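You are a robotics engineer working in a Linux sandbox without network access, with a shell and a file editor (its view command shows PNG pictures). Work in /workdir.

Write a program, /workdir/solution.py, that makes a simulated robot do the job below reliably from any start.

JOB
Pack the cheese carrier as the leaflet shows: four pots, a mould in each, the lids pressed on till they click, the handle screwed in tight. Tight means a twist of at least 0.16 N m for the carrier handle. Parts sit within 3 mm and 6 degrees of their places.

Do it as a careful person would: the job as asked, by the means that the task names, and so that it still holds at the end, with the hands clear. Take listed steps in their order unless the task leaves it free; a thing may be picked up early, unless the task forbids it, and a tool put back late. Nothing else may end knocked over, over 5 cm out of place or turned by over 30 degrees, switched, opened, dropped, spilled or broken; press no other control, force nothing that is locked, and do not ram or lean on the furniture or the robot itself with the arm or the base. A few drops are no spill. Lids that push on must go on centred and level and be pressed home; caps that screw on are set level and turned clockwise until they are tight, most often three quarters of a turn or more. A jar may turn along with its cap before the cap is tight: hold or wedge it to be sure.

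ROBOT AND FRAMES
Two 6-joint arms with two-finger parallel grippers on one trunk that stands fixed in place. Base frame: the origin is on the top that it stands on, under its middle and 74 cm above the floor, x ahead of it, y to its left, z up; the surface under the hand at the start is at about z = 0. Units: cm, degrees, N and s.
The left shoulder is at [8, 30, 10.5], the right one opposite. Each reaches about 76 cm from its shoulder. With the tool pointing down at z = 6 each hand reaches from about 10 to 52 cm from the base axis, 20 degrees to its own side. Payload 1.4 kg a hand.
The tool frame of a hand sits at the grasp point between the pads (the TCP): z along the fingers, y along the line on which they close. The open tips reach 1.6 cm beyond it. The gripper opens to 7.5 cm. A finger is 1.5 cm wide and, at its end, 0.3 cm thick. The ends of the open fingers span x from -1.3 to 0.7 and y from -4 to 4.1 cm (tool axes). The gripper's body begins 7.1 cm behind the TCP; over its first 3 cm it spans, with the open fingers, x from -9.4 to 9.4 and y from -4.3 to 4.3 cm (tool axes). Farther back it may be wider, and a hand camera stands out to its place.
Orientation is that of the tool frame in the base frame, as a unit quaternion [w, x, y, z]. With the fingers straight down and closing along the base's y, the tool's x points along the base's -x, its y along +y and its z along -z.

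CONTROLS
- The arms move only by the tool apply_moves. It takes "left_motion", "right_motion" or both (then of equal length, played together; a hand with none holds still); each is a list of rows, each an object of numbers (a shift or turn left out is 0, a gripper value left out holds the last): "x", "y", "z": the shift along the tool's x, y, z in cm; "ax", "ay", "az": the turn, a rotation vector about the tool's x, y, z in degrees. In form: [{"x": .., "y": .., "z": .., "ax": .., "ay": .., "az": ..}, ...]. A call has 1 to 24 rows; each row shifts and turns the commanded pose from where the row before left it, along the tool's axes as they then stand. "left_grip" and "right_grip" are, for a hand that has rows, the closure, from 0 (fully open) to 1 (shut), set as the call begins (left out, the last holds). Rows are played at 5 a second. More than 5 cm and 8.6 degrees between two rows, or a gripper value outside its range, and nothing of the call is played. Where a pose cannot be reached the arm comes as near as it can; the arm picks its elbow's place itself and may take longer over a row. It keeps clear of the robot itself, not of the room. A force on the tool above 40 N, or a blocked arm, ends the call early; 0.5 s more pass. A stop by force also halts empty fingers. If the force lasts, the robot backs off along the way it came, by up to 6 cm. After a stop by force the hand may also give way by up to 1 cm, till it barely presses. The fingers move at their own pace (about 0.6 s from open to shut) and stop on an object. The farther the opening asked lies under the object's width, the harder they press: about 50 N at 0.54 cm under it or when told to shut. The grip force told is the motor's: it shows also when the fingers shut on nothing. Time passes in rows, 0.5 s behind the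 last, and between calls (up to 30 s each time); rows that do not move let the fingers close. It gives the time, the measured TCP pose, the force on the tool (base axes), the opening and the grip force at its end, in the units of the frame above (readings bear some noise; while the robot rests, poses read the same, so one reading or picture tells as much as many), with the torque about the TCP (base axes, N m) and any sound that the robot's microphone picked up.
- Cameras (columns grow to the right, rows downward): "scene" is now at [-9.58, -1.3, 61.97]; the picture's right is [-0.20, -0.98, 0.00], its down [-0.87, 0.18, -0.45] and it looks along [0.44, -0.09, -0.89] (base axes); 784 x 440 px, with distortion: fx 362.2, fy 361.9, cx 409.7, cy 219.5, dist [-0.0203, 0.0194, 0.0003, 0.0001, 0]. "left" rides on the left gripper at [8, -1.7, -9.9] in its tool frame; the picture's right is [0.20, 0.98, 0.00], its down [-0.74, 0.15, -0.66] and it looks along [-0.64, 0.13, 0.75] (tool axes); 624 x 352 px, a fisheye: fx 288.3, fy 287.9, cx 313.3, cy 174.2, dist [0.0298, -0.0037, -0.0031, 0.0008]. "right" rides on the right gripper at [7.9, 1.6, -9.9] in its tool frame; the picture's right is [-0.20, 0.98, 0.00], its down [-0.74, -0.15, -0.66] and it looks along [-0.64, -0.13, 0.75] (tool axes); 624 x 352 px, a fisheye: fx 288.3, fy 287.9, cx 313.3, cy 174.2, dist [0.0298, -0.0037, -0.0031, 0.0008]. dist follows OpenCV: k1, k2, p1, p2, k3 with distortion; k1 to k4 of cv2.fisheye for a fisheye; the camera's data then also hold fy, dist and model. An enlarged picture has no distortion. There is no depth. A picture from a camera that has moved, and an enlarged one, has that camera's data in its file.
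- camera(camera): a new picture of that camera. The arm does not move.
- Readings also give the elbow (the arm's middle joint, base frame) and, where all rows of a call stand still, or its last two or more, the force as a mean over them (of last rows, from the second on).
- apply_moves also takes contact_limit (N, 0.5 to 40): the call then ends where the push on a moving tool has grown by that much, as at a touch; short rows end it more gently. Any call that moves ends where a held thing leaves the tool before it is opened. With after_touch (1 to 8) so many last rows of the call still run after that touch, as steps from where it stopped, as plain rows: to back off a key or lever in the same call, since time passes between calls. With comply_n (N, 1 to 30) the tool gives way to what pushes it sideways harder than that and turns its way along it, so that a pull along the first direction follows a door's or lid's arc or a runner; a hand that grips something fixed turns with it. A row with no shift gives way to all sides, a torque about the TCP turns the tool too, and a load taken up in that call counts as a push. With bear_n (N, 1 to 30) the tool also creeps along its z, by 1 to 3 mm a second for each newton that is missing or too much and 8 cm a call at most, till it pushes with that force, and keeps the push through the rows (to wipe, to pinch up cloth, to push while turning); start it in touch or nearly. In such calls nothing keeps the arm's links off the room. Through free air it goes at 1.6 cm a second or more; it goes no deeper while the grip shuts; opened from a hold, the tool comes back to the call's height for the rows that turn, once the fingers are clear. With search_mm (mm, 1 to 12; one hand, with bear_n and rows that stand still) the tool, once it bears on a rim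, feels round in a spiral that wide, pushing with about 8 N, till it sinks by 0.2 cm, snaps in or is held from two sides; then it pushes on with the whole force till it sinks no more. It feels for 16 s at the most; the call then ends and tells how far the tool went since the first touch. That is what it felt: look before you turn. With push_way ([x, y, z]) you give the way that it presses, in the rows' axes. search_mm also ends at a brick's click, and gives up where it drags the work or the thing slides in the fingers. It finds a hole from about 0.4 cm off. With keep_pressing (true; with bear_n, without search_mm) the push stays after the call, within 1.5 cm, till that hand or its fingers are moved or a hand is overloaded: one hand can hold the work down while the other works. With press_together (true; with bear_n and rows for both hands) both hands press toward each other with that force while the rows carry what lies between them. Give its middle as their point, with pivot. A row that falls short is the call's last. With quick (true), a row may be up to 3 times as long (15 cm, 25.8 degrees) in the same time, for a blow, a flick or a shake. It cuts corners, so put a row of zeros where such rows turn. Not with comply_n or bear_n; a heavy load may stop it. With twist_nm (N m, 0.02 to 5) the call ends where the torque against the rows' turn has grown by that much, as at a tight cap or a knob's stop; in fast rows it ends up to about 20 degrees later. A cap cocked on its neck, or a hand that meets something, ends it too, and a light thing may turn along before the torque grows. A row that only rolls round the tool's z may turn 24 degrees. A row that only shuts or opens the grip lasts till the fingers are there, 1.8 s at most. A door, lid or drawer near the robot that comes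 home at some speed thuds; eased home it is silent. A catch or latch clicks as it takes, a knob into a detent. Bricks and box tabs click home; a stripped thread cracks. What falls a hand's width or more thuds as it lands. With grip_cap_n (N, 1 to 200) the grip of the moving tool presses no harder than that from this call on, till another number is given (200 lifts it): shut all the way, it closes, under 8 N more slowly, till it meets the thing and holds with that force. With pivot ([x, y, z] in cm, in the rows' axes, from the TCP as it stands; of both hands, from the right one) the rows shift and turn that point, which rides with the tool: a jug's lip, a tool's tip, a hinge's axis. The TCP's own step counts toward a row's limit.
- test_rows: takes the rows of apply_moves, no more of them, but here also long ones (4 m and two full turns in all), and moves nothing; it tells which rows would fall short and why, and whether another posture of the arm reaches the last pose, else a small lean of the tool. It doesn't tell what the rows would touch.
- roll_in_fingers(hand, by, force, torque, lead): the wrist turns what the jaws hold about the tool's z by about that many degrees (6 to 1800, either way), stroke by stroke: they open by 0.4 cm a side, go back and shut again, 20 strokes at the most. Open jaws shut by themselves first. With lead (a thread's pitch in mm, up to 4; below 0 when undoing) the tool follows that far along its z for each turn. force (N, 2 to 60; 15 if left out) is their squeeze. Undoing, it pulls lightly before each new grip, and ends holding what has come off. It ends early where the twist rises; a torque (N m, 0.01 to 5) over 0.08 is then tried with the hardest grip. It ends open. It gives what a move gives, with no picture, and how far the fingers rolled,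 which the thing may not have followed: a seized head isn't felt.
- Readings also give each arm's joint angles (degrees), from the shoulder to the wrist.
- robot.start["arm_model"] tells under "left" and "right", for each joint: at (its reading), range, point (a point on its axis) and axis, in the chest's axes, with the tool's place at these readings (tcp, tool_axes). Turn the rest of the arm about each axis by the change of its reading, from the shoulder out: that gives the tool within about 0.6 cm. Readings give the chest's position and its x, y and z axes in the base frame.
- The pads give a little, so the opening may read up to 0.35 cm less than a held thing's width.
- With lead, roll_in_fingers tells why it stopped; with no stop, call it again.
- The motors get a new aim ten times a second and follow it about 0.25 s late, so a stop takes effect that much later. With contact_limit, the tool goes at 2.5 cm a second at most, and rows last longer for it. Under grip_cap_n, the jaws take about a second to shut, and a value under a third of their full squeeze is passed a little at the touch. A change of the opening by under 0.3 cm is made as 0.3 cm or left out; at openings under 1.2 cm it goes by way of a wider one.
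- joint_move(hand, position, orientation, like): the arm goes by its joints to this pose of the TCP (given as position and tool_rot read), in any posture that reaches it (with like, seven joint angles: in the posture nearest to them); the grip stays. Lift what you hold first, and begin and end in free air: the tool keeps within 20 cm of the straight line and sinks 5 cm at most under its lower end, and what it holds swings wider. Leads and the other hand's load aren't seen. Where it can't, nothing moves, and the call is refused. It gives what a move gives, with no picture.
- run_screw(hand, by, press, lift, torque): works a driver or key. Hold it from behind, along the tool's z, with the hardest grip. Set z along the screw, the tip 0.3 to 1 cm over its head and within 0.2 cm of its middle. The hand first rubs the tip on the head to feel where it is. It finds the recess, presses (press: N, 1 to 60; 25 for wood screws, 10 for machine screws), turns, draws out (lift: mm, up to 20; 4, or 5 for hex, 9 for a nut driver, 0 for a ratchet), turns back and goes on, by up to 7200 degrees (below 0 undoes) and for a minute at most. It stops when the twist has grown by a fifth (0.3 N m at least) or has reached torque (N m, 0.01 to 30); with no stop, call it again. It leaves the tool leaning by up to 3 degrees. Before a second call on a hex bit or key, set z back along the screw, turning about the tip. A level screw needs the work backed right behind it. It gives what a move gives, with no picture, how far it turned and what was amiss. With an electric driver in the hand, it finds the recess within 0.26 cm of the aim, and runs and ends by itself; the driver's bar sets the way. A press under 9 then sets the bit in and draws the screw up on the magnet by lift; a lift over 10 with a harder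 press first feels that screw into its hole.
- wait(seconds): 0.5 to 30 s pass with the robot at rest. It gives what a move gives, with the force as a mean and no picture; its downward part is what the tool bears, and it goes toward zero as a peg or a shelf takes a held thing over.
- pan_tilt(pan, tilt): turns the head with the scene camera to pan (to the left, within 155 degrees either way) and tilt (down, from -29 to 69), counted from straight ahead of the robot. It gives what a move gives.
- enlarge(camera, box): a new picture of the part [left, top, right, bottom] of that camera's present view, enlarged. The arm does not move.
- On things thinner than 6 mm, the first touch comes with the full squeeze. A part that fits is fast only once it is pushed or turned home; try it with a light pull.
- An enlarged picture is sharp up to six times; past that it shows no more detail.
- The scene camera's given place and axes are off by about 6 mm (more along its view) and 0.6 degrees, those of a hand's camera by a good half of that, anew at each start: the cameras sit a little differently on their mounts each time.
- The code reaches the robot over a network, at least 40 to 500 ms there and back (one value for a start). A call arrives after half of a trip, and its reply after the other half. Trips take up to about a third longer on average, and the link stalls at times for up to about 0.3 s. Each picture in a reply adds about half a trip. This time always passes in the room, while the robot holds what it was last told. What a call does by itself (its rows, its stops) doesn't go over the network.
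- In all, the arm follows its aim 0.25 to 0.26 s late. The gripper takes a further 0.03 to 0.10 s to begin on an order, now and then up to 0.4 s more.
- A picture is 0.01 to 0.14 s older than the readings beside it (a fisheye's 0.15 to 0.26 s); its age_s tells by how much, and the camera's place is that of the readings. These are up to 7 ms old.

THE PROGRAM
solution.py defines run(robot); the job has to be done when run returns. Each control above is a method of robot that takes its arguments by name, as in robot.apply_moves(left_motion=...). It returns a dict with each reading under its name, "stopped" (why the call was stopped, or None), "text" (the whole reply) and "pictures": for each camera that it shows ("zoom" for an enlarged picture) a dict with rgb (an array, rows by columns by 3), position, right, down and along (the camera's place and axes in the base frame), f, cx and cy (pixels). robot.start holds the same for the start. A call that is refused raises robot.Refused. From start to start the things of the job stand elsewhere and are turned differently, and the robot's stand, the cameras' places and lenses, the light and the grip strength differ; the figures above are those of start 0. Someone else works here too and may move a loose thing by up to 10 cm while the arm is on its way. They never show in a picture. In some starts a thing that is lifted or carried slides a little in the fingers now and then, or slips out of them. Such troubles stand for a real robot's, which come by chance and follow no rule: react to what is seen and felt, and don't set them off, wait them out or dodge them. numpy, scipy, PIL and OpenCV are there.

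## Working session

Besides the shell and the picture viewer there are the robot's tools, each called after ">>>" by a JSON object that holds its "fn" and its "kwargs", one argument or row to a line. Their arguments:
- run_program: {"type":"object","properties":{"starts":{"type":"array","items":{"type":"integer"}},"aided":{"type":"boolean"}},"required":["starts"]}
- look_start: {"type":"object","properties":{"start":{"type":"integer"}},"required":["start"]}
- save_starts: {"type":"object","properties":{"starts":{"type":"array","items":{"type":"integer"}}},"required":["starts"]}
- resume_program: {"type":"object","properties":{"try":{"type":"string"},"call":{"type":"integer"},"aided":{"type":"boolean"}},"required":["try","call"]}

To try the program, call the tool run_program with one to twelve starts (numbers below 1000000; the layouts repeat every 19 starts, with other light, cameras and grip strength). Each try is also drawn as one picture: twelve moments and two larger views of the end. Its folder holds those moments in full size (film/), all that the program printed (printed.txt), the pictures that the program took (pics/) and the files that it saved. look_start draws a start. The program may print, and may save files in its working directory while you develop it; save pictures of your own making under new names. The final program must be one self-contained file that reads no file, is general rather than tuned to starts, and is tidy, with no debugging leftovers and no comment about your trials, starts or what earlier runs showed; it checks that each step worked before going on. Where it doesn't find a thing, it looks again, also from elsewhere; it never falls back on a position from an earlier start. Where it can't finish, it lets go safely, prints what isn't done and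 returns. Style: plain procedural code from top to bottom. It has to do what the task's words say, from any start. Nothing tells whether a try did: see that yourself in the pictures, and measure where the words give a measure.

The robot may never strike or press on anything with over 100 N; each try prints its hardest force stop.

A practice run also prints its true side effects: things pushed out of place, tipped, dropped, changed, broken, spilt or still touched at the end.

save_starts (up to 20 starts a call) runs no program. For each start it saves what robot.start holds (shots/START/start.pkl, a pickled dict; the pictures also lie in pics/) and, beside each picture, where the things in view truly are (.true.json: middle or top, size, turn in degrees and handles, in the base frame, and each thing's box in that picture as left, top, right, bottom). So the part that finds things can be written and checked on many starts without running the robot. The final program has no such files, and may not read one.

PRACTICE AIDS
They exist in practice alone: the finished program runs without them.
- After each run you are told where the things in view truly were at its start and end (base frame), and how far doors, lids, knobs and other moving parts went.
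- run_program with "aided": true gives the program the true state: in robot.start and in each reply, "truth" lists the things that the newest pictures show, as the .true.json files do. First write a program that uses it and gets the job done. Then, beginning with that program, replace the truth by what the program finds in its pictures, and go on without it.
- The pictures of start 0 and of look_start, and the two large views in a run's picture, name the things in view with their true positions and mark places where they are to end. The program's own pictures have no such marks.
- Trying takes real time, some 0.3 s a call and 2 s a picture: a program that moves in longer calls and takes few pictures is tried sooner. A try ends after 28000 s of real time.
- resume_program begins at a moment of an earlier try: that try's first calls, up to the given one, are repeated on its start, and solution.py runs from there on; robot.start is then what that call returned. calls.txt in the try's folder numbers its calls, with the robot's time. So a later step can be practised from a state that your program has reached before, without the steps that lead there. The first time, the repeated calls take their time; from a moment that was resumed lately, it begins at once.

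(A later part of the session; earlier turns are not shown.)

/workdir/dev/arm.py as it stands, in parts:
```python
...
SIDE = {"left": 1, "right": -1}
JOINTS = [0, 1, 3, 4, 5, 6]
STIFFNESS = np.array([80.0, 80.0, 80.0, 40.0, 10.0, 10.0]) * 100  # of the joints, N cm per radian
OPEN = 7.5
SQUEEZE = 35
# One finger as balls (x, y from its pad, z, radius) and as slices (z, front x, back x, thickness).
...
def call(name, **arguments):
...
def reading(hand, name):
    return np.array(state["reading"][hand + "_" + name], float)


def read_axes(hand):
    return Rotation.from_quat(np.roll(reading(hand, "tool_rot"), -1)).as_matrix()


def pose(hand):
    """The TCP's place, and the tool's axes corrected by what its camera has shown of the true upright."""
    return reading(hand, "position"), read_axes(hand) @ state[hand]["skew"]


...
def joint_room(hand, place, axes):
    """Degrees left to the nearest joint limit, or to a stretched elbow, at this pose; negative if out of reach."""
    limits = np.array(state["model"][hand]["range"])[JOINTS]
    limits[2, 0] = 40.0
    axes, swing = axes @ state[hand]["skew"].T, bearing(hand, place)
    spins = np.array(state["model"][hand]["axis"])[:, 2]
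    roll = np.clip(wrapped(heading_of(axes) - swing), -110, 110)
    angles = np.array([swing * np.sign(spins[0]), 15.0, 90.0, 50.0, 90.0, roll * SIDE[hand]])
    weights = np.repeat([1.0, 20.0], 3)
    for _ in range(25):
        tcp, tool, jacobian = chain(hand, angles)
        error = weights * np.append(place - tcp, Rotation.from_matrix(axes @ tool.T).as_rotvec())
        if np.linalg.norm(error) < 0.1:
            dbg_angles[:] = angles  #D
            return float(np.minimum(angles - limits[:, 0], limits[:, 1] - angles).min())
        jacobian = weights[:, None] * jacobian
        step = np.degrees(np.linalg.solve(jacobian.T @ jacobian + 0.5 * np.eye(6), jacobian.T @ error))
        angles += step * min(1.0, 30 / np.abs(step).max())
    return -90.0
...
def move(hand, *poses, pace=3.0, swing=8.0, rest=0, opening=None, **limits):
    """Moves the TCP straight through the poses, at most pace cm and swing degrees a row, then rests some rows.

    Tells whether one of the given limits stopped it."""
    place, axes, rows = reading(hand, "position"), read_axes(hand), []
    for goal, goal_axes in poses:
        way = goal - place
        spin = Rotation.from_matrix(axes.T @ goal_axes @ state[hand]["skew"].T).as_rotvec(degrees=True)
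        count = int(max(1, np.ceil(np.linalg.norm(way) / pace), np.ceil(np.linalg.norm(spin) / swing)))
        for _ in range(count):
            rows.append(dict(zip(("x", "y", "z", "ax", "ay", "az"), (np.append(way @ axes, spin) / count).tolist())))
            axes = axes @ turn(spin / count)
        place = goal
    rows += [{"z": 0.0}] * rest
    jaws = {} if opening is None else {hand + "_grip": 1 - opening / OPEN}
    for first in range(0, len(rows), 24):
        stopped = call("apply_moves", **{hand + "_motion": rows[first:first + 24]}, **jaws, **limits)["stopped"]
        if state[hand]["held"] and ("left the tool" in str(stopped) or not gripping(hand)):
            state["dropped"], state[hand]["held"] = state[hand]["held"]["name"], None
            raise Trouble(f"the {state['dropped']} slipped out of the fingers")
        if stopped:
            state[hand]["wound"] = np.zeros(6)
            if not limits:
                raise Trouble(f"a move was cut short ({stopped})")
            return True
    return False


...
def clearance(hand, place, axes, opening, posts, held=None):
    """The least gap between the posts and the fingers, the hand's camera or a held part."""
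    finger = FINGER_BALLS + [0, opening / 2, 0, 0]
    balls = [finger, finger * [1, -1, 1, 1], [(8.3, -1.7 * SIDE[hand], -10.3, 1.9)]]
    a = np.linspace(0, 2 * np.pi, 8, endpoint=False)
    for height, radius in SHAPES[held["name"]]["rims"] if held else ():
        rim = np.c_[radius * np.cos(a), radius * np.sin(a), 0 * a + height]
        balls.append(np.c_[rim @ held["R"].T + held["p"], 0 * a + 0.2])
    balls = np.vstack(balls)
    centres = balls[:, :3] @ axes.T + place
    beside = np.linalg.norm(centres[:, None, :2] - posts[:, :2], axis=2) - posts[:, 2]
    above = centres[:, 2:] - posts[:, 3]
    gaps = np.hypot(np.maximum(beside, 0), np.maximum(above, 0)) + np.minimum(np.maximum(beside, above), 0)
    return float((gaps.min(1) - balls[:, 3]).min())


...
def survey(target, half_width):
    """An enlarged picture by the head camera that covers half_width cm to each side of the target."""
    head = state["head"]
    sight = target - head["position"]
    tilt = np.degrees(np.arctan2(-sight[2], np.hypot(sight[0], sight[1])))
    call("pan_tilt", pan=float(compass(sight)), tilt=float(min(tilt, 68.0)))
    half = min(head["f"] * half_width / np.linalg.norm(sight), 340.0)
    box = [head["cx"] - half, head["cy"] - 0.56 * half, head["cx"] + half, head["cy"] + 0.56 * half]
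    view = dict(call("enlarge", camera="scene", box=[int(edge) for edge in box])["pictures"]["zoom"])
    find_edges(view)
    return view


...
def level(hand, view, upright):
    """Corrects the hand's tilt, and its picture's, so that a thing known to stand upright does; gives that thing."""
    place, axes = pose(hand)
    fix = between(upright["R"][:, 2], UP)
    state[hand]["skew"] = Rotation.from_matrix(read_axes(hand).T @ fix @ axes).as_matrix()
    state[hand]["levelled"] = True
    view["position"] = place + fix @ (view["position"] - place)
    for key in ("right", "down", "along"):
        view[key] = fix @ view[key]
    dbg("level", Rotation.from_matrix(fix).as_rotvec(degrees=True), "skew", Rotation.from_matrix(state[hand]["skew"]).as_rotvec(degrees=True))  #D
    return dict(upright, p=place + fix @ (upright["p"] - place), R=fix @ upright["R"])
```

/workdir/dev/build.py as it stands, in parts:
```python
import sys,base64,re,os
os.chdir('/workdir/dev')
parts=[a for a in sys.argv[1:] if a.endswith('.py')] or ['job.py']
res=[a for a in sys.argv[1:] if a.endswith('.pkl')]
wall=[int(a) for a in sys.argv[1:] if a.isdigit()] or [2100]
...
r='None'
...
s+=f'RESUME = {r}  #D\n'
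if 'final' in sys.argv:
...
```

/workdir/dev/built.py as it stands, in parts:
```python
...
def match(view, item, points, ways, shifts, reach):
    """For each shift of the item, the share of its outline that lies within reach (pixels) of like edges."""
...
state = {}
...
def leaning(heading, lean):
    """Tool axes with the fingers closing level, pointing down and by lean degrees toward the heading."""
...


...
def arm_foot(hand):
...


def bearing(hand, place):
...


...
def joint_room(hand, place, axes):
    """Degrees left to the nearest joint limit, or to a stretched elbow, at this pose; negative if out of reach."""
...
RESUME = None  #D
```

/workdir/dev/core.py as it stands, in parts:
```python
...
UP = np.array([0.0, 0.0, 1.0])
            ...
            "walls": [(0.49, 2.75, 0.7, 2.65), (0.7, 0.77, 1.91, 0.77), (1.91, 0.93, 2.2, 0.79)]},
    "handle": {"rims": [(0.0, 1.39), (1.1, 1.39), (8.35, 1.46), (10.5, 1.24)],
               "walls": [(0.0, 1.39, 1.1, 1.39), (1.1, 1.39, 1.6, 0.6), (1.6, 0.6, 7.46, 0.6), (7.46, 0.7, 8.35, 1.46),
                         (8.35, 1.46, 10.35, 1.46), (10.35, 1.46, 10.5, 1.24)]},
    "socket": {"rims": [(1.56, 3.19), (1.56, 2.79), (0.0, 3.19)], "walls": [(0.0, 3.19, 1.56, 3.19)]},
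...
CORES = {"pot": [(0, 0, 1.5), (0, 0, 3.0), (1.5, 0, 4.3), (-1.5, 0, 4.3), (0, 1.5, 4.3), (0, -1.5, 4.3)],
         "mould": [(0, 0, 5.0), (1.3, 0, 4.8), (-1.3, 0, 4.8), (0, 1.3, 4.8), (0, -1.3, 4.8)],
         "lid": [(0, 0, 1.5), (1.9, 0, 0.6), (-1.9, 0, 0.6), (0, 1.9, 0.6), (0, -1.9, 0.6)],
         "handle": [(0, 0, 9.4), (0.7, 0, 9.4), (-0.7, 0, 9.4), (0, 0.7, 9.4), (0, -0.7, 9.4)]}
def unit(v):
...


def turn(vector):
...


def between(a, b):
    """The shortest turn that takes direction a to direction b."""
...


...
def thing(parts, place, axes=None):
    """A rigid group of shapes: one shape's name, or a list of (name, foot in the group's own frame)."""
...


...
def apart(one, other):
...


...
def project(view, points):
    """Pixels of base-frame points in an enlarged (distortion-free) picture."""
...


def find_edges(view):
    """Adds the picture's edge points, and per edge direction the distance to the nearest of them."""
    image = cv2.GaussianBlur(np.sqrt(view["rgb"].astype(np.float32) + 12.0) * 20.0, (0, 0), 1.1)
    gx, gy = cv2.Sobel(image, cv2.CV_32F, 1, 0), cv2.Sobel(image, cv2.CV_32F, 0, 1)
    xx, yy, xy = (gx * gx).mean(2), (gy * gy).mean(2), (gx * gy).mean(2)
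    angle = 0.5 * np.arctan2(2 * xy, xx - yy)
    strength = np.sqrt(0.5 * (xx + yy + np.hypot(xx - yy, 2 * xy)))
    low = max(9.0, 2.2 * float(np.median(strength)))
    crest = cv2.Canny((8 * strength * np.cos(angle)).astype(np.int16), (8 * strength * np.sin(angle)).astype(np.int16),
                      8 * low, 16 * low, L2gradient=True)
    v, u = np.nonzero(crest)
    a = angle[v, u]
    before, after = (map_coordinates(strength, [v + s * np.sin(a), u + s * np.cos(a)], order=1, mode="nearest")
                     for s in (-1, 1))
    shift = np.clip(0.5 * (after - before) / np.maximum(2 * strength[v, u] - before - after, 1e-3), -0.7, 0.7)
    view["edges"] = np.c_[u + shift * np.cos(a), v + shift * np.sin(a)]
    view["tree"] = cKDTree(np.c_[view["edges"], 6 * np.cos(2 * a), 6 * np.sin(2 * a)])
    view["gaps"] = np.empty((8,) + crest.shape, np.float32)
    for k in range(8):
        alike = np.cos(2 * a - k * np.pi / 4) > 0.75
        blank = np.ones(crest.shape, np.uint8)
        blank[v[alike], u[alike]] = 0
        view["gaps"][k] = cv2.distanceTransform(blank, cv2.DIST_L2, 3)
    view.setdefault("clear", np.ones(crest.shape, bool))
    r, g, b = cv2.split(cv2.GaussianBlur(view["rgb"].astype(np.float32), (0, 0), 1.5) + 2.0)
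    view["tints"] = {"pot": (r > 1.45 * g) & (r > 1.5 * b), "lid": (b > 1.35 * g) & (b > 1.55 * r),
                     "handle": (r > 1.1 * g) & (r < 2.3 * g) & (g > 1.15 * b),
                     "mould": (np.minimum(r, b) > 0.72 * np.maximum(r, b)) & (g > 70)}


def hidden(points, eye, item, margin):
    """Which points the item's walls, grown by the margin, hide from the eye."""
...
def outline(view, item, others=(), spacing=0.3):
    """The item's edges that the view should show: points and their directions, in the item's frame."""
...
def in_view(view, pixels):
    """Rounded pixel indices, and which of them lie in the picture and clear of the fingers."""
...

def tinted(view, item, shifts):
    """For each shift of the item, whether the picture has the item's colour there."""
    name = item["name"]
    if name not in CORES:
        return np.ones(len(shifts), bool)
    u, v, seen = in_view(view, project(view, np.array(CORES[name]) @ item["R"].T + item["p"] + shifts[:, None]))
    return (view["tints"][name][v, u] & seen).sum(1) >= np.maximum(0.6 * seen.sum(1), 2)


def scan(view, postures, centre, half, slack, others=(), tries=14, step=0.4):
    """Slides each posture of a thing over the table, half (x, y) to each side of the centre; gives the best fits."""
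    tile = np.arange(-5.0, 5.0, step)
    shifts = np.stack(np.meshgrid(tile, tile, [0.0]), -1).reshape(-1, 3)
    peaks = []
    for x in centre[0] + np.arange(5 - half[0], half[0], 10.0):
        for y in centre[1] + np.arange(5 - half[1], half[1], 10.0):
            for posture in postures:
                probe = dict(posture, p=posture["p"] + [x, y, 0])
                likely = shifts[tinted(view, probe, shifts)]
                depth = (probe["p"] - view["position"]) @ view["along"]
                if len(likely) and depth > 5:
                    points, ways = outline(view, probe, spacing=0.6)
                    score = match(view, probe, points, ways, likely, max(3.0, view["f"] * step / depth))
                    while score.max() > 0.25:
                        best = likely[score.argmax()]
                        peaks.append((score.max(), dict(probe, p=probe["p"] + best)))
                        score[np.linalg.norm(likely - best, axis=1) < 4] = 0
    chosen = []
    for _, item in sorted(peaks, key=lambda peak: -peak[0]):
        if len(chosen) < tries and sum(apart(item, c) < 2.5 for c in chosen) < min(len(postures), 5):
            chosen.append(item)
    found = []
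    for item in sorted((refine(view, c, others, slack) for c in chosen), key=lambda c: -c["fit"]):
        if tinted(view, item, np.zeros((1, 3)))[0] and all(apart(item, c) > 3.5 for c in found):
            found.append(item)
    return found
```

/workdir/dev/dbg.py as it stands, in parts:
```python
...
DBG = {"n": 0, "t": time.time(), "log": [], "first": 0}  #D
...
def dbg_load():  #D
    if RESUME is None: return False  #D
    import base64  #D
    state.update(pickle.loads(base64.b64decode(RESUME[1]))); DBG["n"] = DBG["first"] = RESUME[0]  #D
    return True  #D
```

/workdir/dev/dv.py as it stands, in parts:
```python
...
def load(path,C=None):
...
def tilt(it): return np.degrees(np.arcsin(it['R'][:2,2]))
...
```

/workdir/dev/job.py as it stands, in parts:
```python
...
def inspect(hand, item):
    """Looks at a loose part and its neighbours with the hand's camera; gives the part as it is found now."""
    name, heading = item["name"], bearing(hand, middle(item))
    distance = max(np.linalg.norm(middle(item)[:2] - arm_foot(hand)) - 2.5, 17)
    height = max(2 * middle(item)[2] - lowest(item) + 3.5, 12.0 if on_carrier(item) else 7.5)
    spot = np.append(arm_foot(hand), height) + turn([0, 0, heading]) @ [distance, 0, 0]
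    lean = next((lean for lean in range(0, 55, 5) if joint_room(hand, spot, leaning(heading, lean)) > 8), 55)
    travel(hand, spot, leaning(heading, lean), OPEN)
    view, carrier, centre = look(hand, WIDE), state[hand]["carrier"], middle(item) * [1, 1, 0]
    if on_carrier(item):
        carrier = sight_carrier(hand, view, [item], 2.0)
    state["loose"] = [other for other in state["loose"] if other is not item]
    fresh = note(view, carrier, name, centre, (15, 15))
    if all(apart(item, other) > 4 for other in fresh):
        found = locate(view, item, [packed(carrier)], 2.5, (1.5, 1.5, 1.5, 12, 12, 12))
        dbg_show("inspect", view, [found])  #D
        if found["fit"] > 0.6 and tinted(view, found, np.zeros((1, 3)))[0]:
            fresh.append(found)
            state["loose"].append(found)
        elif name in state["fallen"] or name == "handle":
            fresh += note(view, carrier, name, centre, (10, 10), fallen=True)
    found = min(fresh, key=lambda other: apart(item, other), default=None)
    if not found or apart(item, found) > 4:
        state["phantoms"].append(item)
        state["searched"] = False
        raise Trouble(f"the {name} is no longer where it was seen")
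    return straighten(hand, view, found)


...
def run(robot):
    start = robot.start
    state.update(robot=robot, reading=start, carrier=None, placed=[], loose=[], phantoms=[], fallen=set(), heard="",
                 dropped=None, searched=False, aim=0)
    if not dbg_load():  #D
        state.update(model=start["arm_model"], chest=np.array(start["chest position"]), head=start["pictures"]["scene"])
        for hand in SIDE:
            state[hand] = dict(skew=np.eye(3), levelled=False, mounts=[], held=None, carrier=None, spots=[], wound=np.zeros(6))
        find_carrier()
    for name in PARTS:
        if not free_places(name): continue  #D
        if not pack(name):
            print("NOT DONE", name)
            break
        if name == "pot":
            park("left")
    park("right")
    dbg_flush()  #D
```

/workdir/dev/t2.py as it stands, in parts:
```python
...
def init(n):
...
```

```bash
cd /workdir/dev; python build.py test; cat > t3.py <<'E'
from t2 import *
for n in range(19):
    T=init(n); c=S.state['carrier']['p']; s=f'{n} {c[:2]} '
    for h in S.SIDE:
        P=c+[0,0,11.9]; b=S.bearing(h,P)
        s+=f' | {h} d={np.linalg.norm(P[:2]-S.arm_foot(h)):.1f} '+str([round(S.joint_room(h,P,S.leaning(b,l)),1) for l in (0,3,6,10,15)])
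    print(s)
print(S.state['model']['right']['range'])
E
python t3.py; python - <<'E'
import re
L=open('/workdir/runs/009_start7/printed.txt').read().splitlines()
import pickle,numpy as np
log={e[0]:e for e in pickle.load(open('/workdir/runs/009_start7/log.pkl','rb'))}
n=0
for l in L:
    m=re.match(r'#(\d+)',l)
    if m: n=int(m.group(1))
    if ' level ' in l and n<252 and n>82: print(n,np.round(log[n][3]['right_joint angles']),log[n][3]['right_grip_width'],l.split('skew')[1])
E
```

```text
0 [33.4 -6.1]  | left d=45.3 [-90.0, -90.0, -90.0, -2.3, 12.5] | right d=36.4 [5.3, 9.6, 13.7, 19.2, 26.0]
1 [35.1  4.4]  | left d=38.8 [1.0, 6.1, 10.7, 16.8, 24.2] | right d=45.1 [-90.0, -90.0, -90.0, -0.1, 14.0]
2 [ 34.3 -15.4]  | left d=53.5 [-90.0, -90.0, -90.0, -90.0, -90.0] | right d=31.8 [10.4, 13.9, 17.4, 22.1, 27.9]
3 [33.7  4.2]  | left d=37.9 [3.1, 7.5, 12.0, 17.8, 24.9] | right d=44.0 [-90.0, -90.0, -5.3, 7.3, 17.6]
4 [ 32.3 -16. ]  | left d=53.0 [-90.0, -90.0, -90.0, -90.0, -90.0] | right d=29.8 [11.9, 15.1, 18.4, 22.7, 28.2]
5 [32.3 -1. ]  | left d=40.6 [-3.9, 2.0, 7.6, 14.3, 22.2] | right d=39.1 [0.2, 5.5, 10.1, 16.3, 23.8]
6 [33.7  4.4]  | left d=37.7 [3.3, 7.7, 12.1, 17.9, 25.0] | right d=44.2 [-90.0, -90.0, -8.4, 6.2, 17.2]
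7 [32.3  4. ]  | left d=37.0 [4.4, 8.7, 13.0, 18.6, 25.5] | right d=43.0 [-90.0, -8.4, 1.7, 10.3, 19.2]
8 [32.3  4. ]  | left d=37.0 [4.5, 8.8, 13.1, 18.7, 25.6] | right d=43.0 [-90.0, -8.4, 1.7, 10.3, 19.2]
9 [32.3  4. ]  | left d=37.0 [4.4, 8.7, 13.0, 18.6, 25.5] | right d=43.0 [-90.0, -8.4, 1.7, 10.3, 19.2]
10 [34.9  4.7]  | left d=38.4 [1.7, 6.7, 11.2, 17.2, 24.5] | right d=45.2 [-90.0, -90.0, -90.0, -0.9, 13.4]
11 [32.7 -5.9]  | left d=44.7 [-90.0, -90.0, -16.2, 2.4, 16.3] | right d=36.0 [5.9, 10.0, 14.1, 19.5, 26.2]
12 [32.3 -6. ]  | left d=44.6 [-90.0, -90.0, -13.8, 3.4, 16.6] | right d=35.6 [6.4, 10.5, 14.5, 19.9, 26.5]
13 [32.3  4. ]  | left d=37.0 [4.5, 8.8, 13.0, 18.7, 25.6] | right d=43.0 [-90.0, -8.5, 1.7, 10.3, 19.2]
14 [34.   4.4]  | left d=37.9 [2.9, 7.4, 11.8, 17.7, 24.8] | right d=44.4 [-90.0, -90.0, -10.7, 4.9, 16.9]
15 [32.5  4.1]  | left d=37.1 [4.3, 8.6, 12.9, 18.6, 25.5] | right d=43.2 [-90.0, -11.1, 1.0, 9.4, 18.8]
16 [32.3  4. ]  | left d=37.0 [4.4, 8.7, 13.0, 18.6, 25.5] | right d=43.0 [-90.0, -8.3, 1.7, 10.3, 19.2]
17 [32.9  3.5]  | left d=37.8 [3.2, 7.6, 12.1, 17.9, 25.0] | right d=42.9 [-90.0, -8.0, 1.8, 10.4, 19.2]
18 [ 32.3 -16. ]  | left d=53.0 [-90.0, -90.0, -90.0, -90.0, -90.0] | right d=29.8 [11.9, 15.1, 18.4, 22.7, 28.2]
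[[-148.0, 173.0], [-88.0, 118.0], [0.0, 0.0], [2.0, 175.0], [-88.0, 88.0], [2.0, 178.0], [-118.0, 118.0]]
85 [31. 29.  0. 76. 74. 90.  0.] 7.5  [-1.16 -2.6   0.02]
87 [29. 16.  0. 97. 46. 91.  0.] 7.0  [-1.68 -2.82  0.24]
93 [53. 40.  0. 49. 68. 92.  1.] 5.32  [-0.84 -2.1  -0.14]
96 [50. 40.  0. 53. 64. 90. -2.] 5.32  [-0.43 -2.19 -0.32]
101 [50. 37.  0. 59. 61. 90. -2.] 7.03  [-0.53 -2.39 -0.27]
103 [17. 26.  0. 80. 76. 90.  0.] 7.5  [-1.09 -2.88 -0.27]
105 [18. 17.  0. 94. 58. 91.  1.] 7.0  [-1.68 -2.87 -0.14]
111 [59. 38.  0. 52. 78. 92.  1.] 5.24  [-0.92 -2.24 -0.33]
113 [59. 38.  0. 54. 76. 91.  1.] 5.24  [-0.85 -2.19 -0.35]
120 [59. 36.  0. 58. 73. 91.  1.] 6.94  [-0.83 -2.28 -0.35]
122 [ 3. 22.  0. 86. 73. 90.  1.] 7.5  [-1.38 -3.06 -0.35]
124 [ 4. 14.  0. 98. 57. 91.  1.] 7.0  [-1.84 -3.03 -0.25]
129 [43. 37.  0. 53. 78. 92.  1.] 5.32  [-0.39 -2.86 -0.59]
132 [43. 33.  0. 62. 73. 91.  1.] 5.32  [-0.46 -2.71 -0.58]
140 [43. 32.  0. 64. 71. 91.  1.] 7.03  [-0.6  -2.65 -0.55]
142 [-10.  22.   0.  84.  75.  90.   1.] 7.5  [-1.53 -2.93 -0.56]
144 [-9. 14.  0. 97. 57. 91.  1.] 7.0  [-2.04 -2.96 -0.43]
149 [52. 19.  0. 81. 68. 93.  2.] 5.24  [-1.35 -2.1  -0.61]
151 [52. 19.  0. 81. 68. 92.  2.] 5.24  [-1.21 -2.14 -0.64]
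159 [52. 18.  0. 83. 67. 91.  1.] 6.92  [-0.9  -2.33 -0.71]
161 [39. 16.  0. 97. 69. 91.  1.] 7.5  [-1.38 -2.7  -0.71]
163 [ 37.   0.   0. 121.  36.  91.   1.] 3.5  [-1.96 -2.86 -0.46]
167 [51. 40.  0. 52. 67. 92.  2.] 1.71  [-0.94 -2.3  -0.91]
170 [50. 40.  0. 56. 63. 90.  1.] 1.71  [-0.71 -2.4  -1.01]
180 [50. 42.  0. 46. 69. 90.  1.] 3.42  [-0.76 -2.06 -0.98]
182 [ 22.   8.   0. 107.  67.  91.   2.] 7.45  [-1.2  -2.64 -0.99]
184 [ 22.   0.   0. 119.  48.  91.   1.] 3.47  [-1.94 -2.76 -0.81]
188 [59. 36.  0. 56. 76. 92.  2.] 1.74  [-1.34 -2.02 -0.97]
191 [60. 37.  0. 58. 73. 92.  2.] 1.74  [-1.44 -2.26 -0.94]
203 [60. 38.  0. 51. 78. 92.  2.] 3.42  [-1.65 -2.13 -0.89]
205 [  5.   4.   0. 112.  66.  92.   2.] 7.5  [-1.16 -2.65 -0.87]
207 [  6.  -4.   0. 124.  48.  91.   2.] 3.5  [-1.86 -2.72 -0.7 ]
211 [43. 35.  0. 57. 75. 92.  2.] 1.74  [-0.96 -2.31 -0.93]
214 [43. 33.  0. 64. 71. 91.  2.] 1.74  [-0.95 -2.09 -0.93]
225 [43. 35.  0. 56. 77. 92.  2.] 3.42  [-1.35 -3.32 -0.82]
227 [-13.   6.   0. 110.  67.  91.   2.] 7.42  [-1.62 -2.47 -0.83]
229 [-12.  -4.   0. 123.  48.  92.   2.] 3.42  [-2.28 -2.75 -0.67]
235 [53. 18.  0. 83. 66. 93.  2.] 1.74  [-1.5  -1.77 -0.88]
237 [53. 18.  0. 86. 64. 92.  2.] 1.74  [-1.49 -1.66 -0.88]
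250 [52. 19.  0. 81. 69. 91.  2.] 3.42  [-1.51 -3.19 -0.87]
```

```bash
cd /workdir/dev; python - <<'E'
import re
def sub(f,a,b,n=1):
    s=open(f).read(); assert s.count(a)>=1,(f,a); assert n==0 or s.count(a)==n,(f,a,s.count(a)); open(f,'w').write(s.replace(a,b))
# core
sub('core.py','''    "handle": {"rims": [(0.0, 1.39), (1.1, 1.39), (8.35, 1.46), (10.5, 1.24)],
               "walls": [(0.0, 1.39, 1.1, 1.39), (1.1, 1.39, 1.6, 0.6), (1.6, 0.6, 7.46, 0.6), (7.46, 0.7, 8.35, 1.46),
                         (8.35, 1.46, 10.35, 1.46), (10.35, 1.46, 10.5, 1.24)]},''',
'''    "handle": {"rims": [(0.0, 1.39), (1.1, 1.39), (8.33, 1.47), (10.47, 1.28)],
               "walls": [(0.0, 1.39, 1.1, 1.39), (1.1, 1.39, 1.6, 0.6), (1.6, 0.6, 7.42, 0.6), (7.42, 0.68, 8.33, 1.47),
                         (8.33, 1.47, 10.33, 1.47), (10.33, 1.47, 10.47, 1.28)]},''')
sub('core.py','''                     "handle": (r > 1.1 * g) & (r < 2.3 * g) & (g > 1.15 * b),''','''                     "handle": (r > 1.35 * b) & (r > 40) & (np.abs(g - b - 0.58 * (r - b)) < 0.25 * (r - b)),''')
sub('core.py','''def tinted(view, item, shifts):
    """For each shift of the item, whether the picture has the item's colour there."""
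    name = item["name"]
    if name not in CORES:
        return np.ones(len(shifts), bool)
    u, v, seen = in_view(view, project(view, np.array(CORES[name]) @ item["R"].T + item["p"] + shifts[:, None]))
''','''def tinted(view, item, shifts=np.zeros((1, 3)), others=()):
    """For each shift of the item, whether the picture has the item's colour there, and not from another thing."""
    name = item["name"]
    if name not in CORES:
        return np.ones(len(shifts), bool)
    spots = np.array(CORES[name]) @ item["R"].T + item["p"] + shifts[:, None]
    u, v, seen = in_view(view, project(view, spots))
    for other in others:
        seen &= ~hidden(spots.reshape(-1, 3), view["position"], other, 0.0).reshape(seen.shape)
''')
sub('core.py','''        if tinted(view, item, np.zeros((1, 3)))[0] and all(apart(item, c) > 3.5 for c in found):''',
'''        in_sight = item["count"] > 0.5 * len(outline(view, item)[0])
        if in_sight and tinted(view, item, others=others)[0] and all(apart(item, c) > 3.5 for c in found):''')
sub('core.py','''                likely = shifts[tinted(view, probe, shifts)]
''','''                likely = shifts[tinted(view, probe, shifts)]
                likely = likely[tinted(view, probe, likely, others)] if len(likely) else likely
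''')
sub('job.py','tinted(view, found, np.zeros((1, 3)))[0]','tinted(view, found)[0]')
# arm
sub('arm.py','''def pose(hand):
    """The TCP's place, and the tool's axes corrected by what its camera has shown of the true upright."""
    return reading(hand, "position"), read_axes(hand) @ state[hand]["skew"]
''','''def wrist_axles(hand, place, axes):
    """The axes about which the wrist pitches, yaws and rolls at this pose."""
    pitch = unit(np.cross(UP, place - WRIST * axes[:, 2] - np.append(arm_foot(hand), 0)))
    return np.array([pitch, unit(np.cross(axes[:, 2], pitch)), axes[:, 2]])


def pose(hand):
    """The TCP's place, and the tool's axes corrected by the wrist's skew that its camera has shown."""
    place, axes = reading(hand, "position"), read_axes(hand)
    return place, turn(state[hand]["skew"] @ wrist_axles(hand, place, axes)) @ axes


def as_read(hand, place, axes):
    """What the tool's axes read when they truly stand so."""
    read = axes
    for _ in range(3):
        read = turn(-state[hand]["skew"] @ wrist_axles(hand, place, read)) @ axes
    return read
''')
sub('arm.py','axes, swing = axes @ state[hand]["skew"].T, bearing(hand, place)','axes, swing = as_read(hand, place, axes), bearing(hand, place)')
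sub('arm.py','axes.T @ goal_axes @ state[hand]["skew"].T','axes.T @ as_read(hand, goal, goal_axes)')
sub('arm.py','''    fix = between(upright["R"][:, 2], UP)
    state[hand]["skew"] = Rotation.from_matrix(read_axes(hand).T @ fix @ axes).as_matrix()
    state[hand]["levelled"] = True
''','''    tilt = Rotation.from_matrix(between(upright["R"][:, 2], UP)).as_rotvec(degrees=True)
    state[hand]["skew"] = state[hand]["skew"] + tilt[:2] @ np.linalg.pinv(wrist_axles(hand, place, axes)[:, :2])
    state[hand]["levelled"] = True
    fix = pose(hand)[1] @ axes.T
''')
sub('arm.py','''"skew", Rotation.from_matrix(state[hand]["skew"]).as_rotvec(degrees=True))''','''"skew", state[hand]["skew"], "q", reading(hand, "joint angles")[JOINTS].round(0), "at", upright["p"])''')
sub('arm.py','''OPEN = 7.5
''','''WRIST = 18.0
OPEN = 7.5
CAMERA = {"left": np.array([8.0, -1.7, -9.9]), "right": np.array([7.9, 1.6, -9.9])}
''')
sub('arm.py','''[(8.3, -1.7 * SIDE[hand], -10.3, 1.9)]]''','''[(*CAMERA[hand] + (0.3, 0, -0.4), 1.9)]]''')
sub('arm.py','''    view = dict(call("enlarge", camera="scene", box=[int(edge) for edge in box])["pictures"]["zoom"])
''','''    view = dict(call("enlarge", camera="scene", box=[int(edge) for edge in box])["pictures"]["zoom"])
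    view["position"] = view["position"] + state["head offset"] * np.array(view["along"])
''')
sub('dbg.py','''; DBG["n"] = DBG["first"] = RESUME[0]  #D
''','''; DBG["n"] = DBG["first"] = RESUME[0]  #D
    for h in SIDE:  #D
        if np.shape(state[h]["skew"]) == (3, 3):  #D
            A = read_axes(h); v = A @ Rotation.from_matrix(state[h]["skew"]).as_rotvec(degrees=True)  #D
            state[h]["skew"] = v @ np.linalg.inv(wrist_axles(h, reading(h, "position"), A)); state["head offset"] = -2.4; state["loose"] = []  #D
''')
sub('job.py','skew=np.eye(3)','skew=np.zeros(3)')
sub('t2.py','skew=np.eye(3)','skew=np.zeros(3)')
E
python - <<'E'
import pickle,numpy as np
s=pickle.load(open('/workdir/shots/7/start.pkl','rb'))
np.set_printoptions(precision=2,suppress=True)
m=s['arm_model']['right']
for k,v in m.items(): print(k,np.array(v))
E
sed -n 1,30p ../runs/009_start7/printed.txt | cut -c1-250
```

```text
at [ 0.39 26.6   0.   72.75 83.17 89.68  0.37]
range [[-148.  173.]
 [ -88.  118.]
 [   0.    0.]
 [   2.  175.]
 [ -88.   88.]
 [   2.  178.]
 [-118.  118.]]
point [[  6.   -30.    -4.09]
 [  8.   -29.98   0.  ]
 [  8.   -29.98   0.  ]
 [ 19.82 -29.9   23.61]
 [ 44.97 -29.73  25.55]
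 [ 48.59 -29.71  17.99]
 [ 44.49 -29.72  14.63]]
axis [[ 0.    0.    1.  ]
 [-0.01  1.    0.  ]
 [ 0.    0.    0.  ]
 [-0.01  1.    0.  ]
 [-0.01  1.    0.  ]
 [-1.   -0.01  0.04]
 [-0.04  0.01 -1.  ]]
slides [False False False False False False False]
tcp [ 39.52 -29.65   1.74]
tool_axes [[-1.   -0.    0.04]
 [-0.    1.    0.01]
 [-0.04  0.01 -1.  ]]
#1 t=2.6 w=3  left_motion=10 left_grip=0.0 -> [22.76, 44.16, 16.81] F [-1.0, -0.2, -1.6] T [0.03, -0.03, 0.01] w 7.5 0.0  
#2 t=5.2 w=6  right_motion=10 right_grip=0.0 -> [22.8, -44.1, 16.77] F [-0.5, 0.8, -0.5] T [-0.04, 0.0, -0.04] w 7.5 0.0  
    v4 carrier [31.97  4.46 -1.16] [ 0.02 -0.    1.  ] fit 0.88/750
#5 t=10.4 w=18  left_motion=2 left_grip=0.0 -> [22.82, 44.2, 17.08] F [0.5, 0.9, 0.4] T [-0.03, 0.02, -0.01] w 7.5 0.0  
    v7 loose_pot [37.83 19.35  0.09] [ 0.01 -0.    1.  ] fit 0.89/165; [37.68 35.64  0.17] [ 0.02 -0.    1.  ] fit 0.89/166; [37.67 43.81  0.18] [ 0.01 -0.    1.  ] fit 0.88/166; [36.49 27.08  0.13] [ 0.02 -0.    1.  ] fit 0.80/166; [34.05 40.99  0.3
#8 t=15.9 w=26  left_motion=15 left_grip=0.0 -> [35.69, 20.09, 9.0] F [0.1, 0.3, 0.9] T [-0.01, 0.02, 0.02] w 7.5 0.0  
    tips [0.09 0.09 0.31] 0.85
    v9 loose_pot [37.78 26.99  0.96] [ 0.01 -0.02  1.  ] fit 0.95/131; [39.08 19.08  0.76] [ 0.01 -0.02  1.  ] fit 0.92/162; [47.73 10.24  0.47] [ 0.05 -0.04  1.  ] fit 0.31/75; [34.93 19.3   0.79] [ 0.04 -0.04  1.  ] fit 0.24/161; [36.68 32.52  0.55
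    level [-1.14 -0.31  0.  ] skew [ 0.98 -0.65 -0.01]
    PLAN pot 1 [39.13 18.91  0.8 ] 15 -18.53 -45.35
#10 t=17.9 w=32  left_motion=5 left_grip=0.07 -> [38.93, 18.88, 8.01] F [0.6, -0.4, 1.1] T [-0.03, 0.02, -0.01] w 7.0 0.0  
    v11 sight [39.17 18.84  0.75] [-0.  0.  1.] fit 0.96/162
    level [0.06 0.12 0.  ] skew [ 0.96 -0.52 -0.  ]
#12 t=20.0 w=37  left_motion=4 contact_limit=12 -> [39.15, 18.85, 5.15] F [0.0, 1.0, 0.7] T [-0.01, 0.03, 0.02] w 7.0 0.1  
    grasp error [ 0.07 -0.02  0.11] [ 1.14 -0.    4.25]
#13 t=21.4 w=40  left_motion=1 left_grip=1.0 grip_cap_n=35 -> [39.16, 18.92, 5.07] F [0.5, -0.2, 0.5] T [0.0, -0.01, 0.02] w 5.21 31.4  
#14 t=24.3 w=46  left_motion=11 -> [35.51, 0.17, 9.09] F [-1.4, 1.6, -0.5] T [-0.02, -0.04, 0.01] w 5.18 29.8  
    level [ 0.72 -0.07  0.  ] skew [ 0.42 -0.06  0.14]
    v15 seat [35.34  0.36  4.89] [ 0.01 -0.02  1.  ] fit 0.93/111; [32.48  3.89  0.36] [-0.  0.  1.] fit 0.84/366
    below off [-0.03  0.02  0.05] 0.79
#16 t=26.0 w=52  left_motion=2 -> [36.79, -0.57, 8.44] F [-2.4, 2.0, -1.6] T [0.05, 0.01, 0.02] w 5.18 29.7  
    level [-0.05 -0.11  0.  ] skew [ 0.38 -0.17  0.15]
    v17 seat [36.74 -0.49  4.13] [-0. -0.  1.] fit 0.97/112; [32.66  3.96  0.27] [-0.  0.  1.] fit 0.82/347
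    below off [ 0.01 -0.   -0.03] 0.75
    hover error [-0.33 -0.08  0.09] [-0.24 -0.25]
#18 t=27.4 w=57  left_motion=1 -> [37.22, -0.57, 7.93] F [0.0, -1.7, 0.0] T [0.06, 0.02, 0.01] w 5.18 29.7  
#19 t=28.2 w=59  left_motion=1 -> [37.29, -0.58, 7.79] F [1.0, -1.5, 0.8] T [0.02, 0.01, 0.0] w 5.18 29.7  
#20 t=29.0 w=61  left_motion=1 -> [37.14, -0.37, 7.45] F [0.4, -0.5, -0.5] T [0.03, 0.01, 0.01] w 5.18 30.3  
#21 t=29.9 w=62  left_motion=1 -> [37.18, -0.33, 7.63] F [-2.2, 2.1, -2.1] T [-0.01, 0.0, 0.0] w 5.18 30.1  
    mouth error [ 0.04  0.14 -0.22]
```

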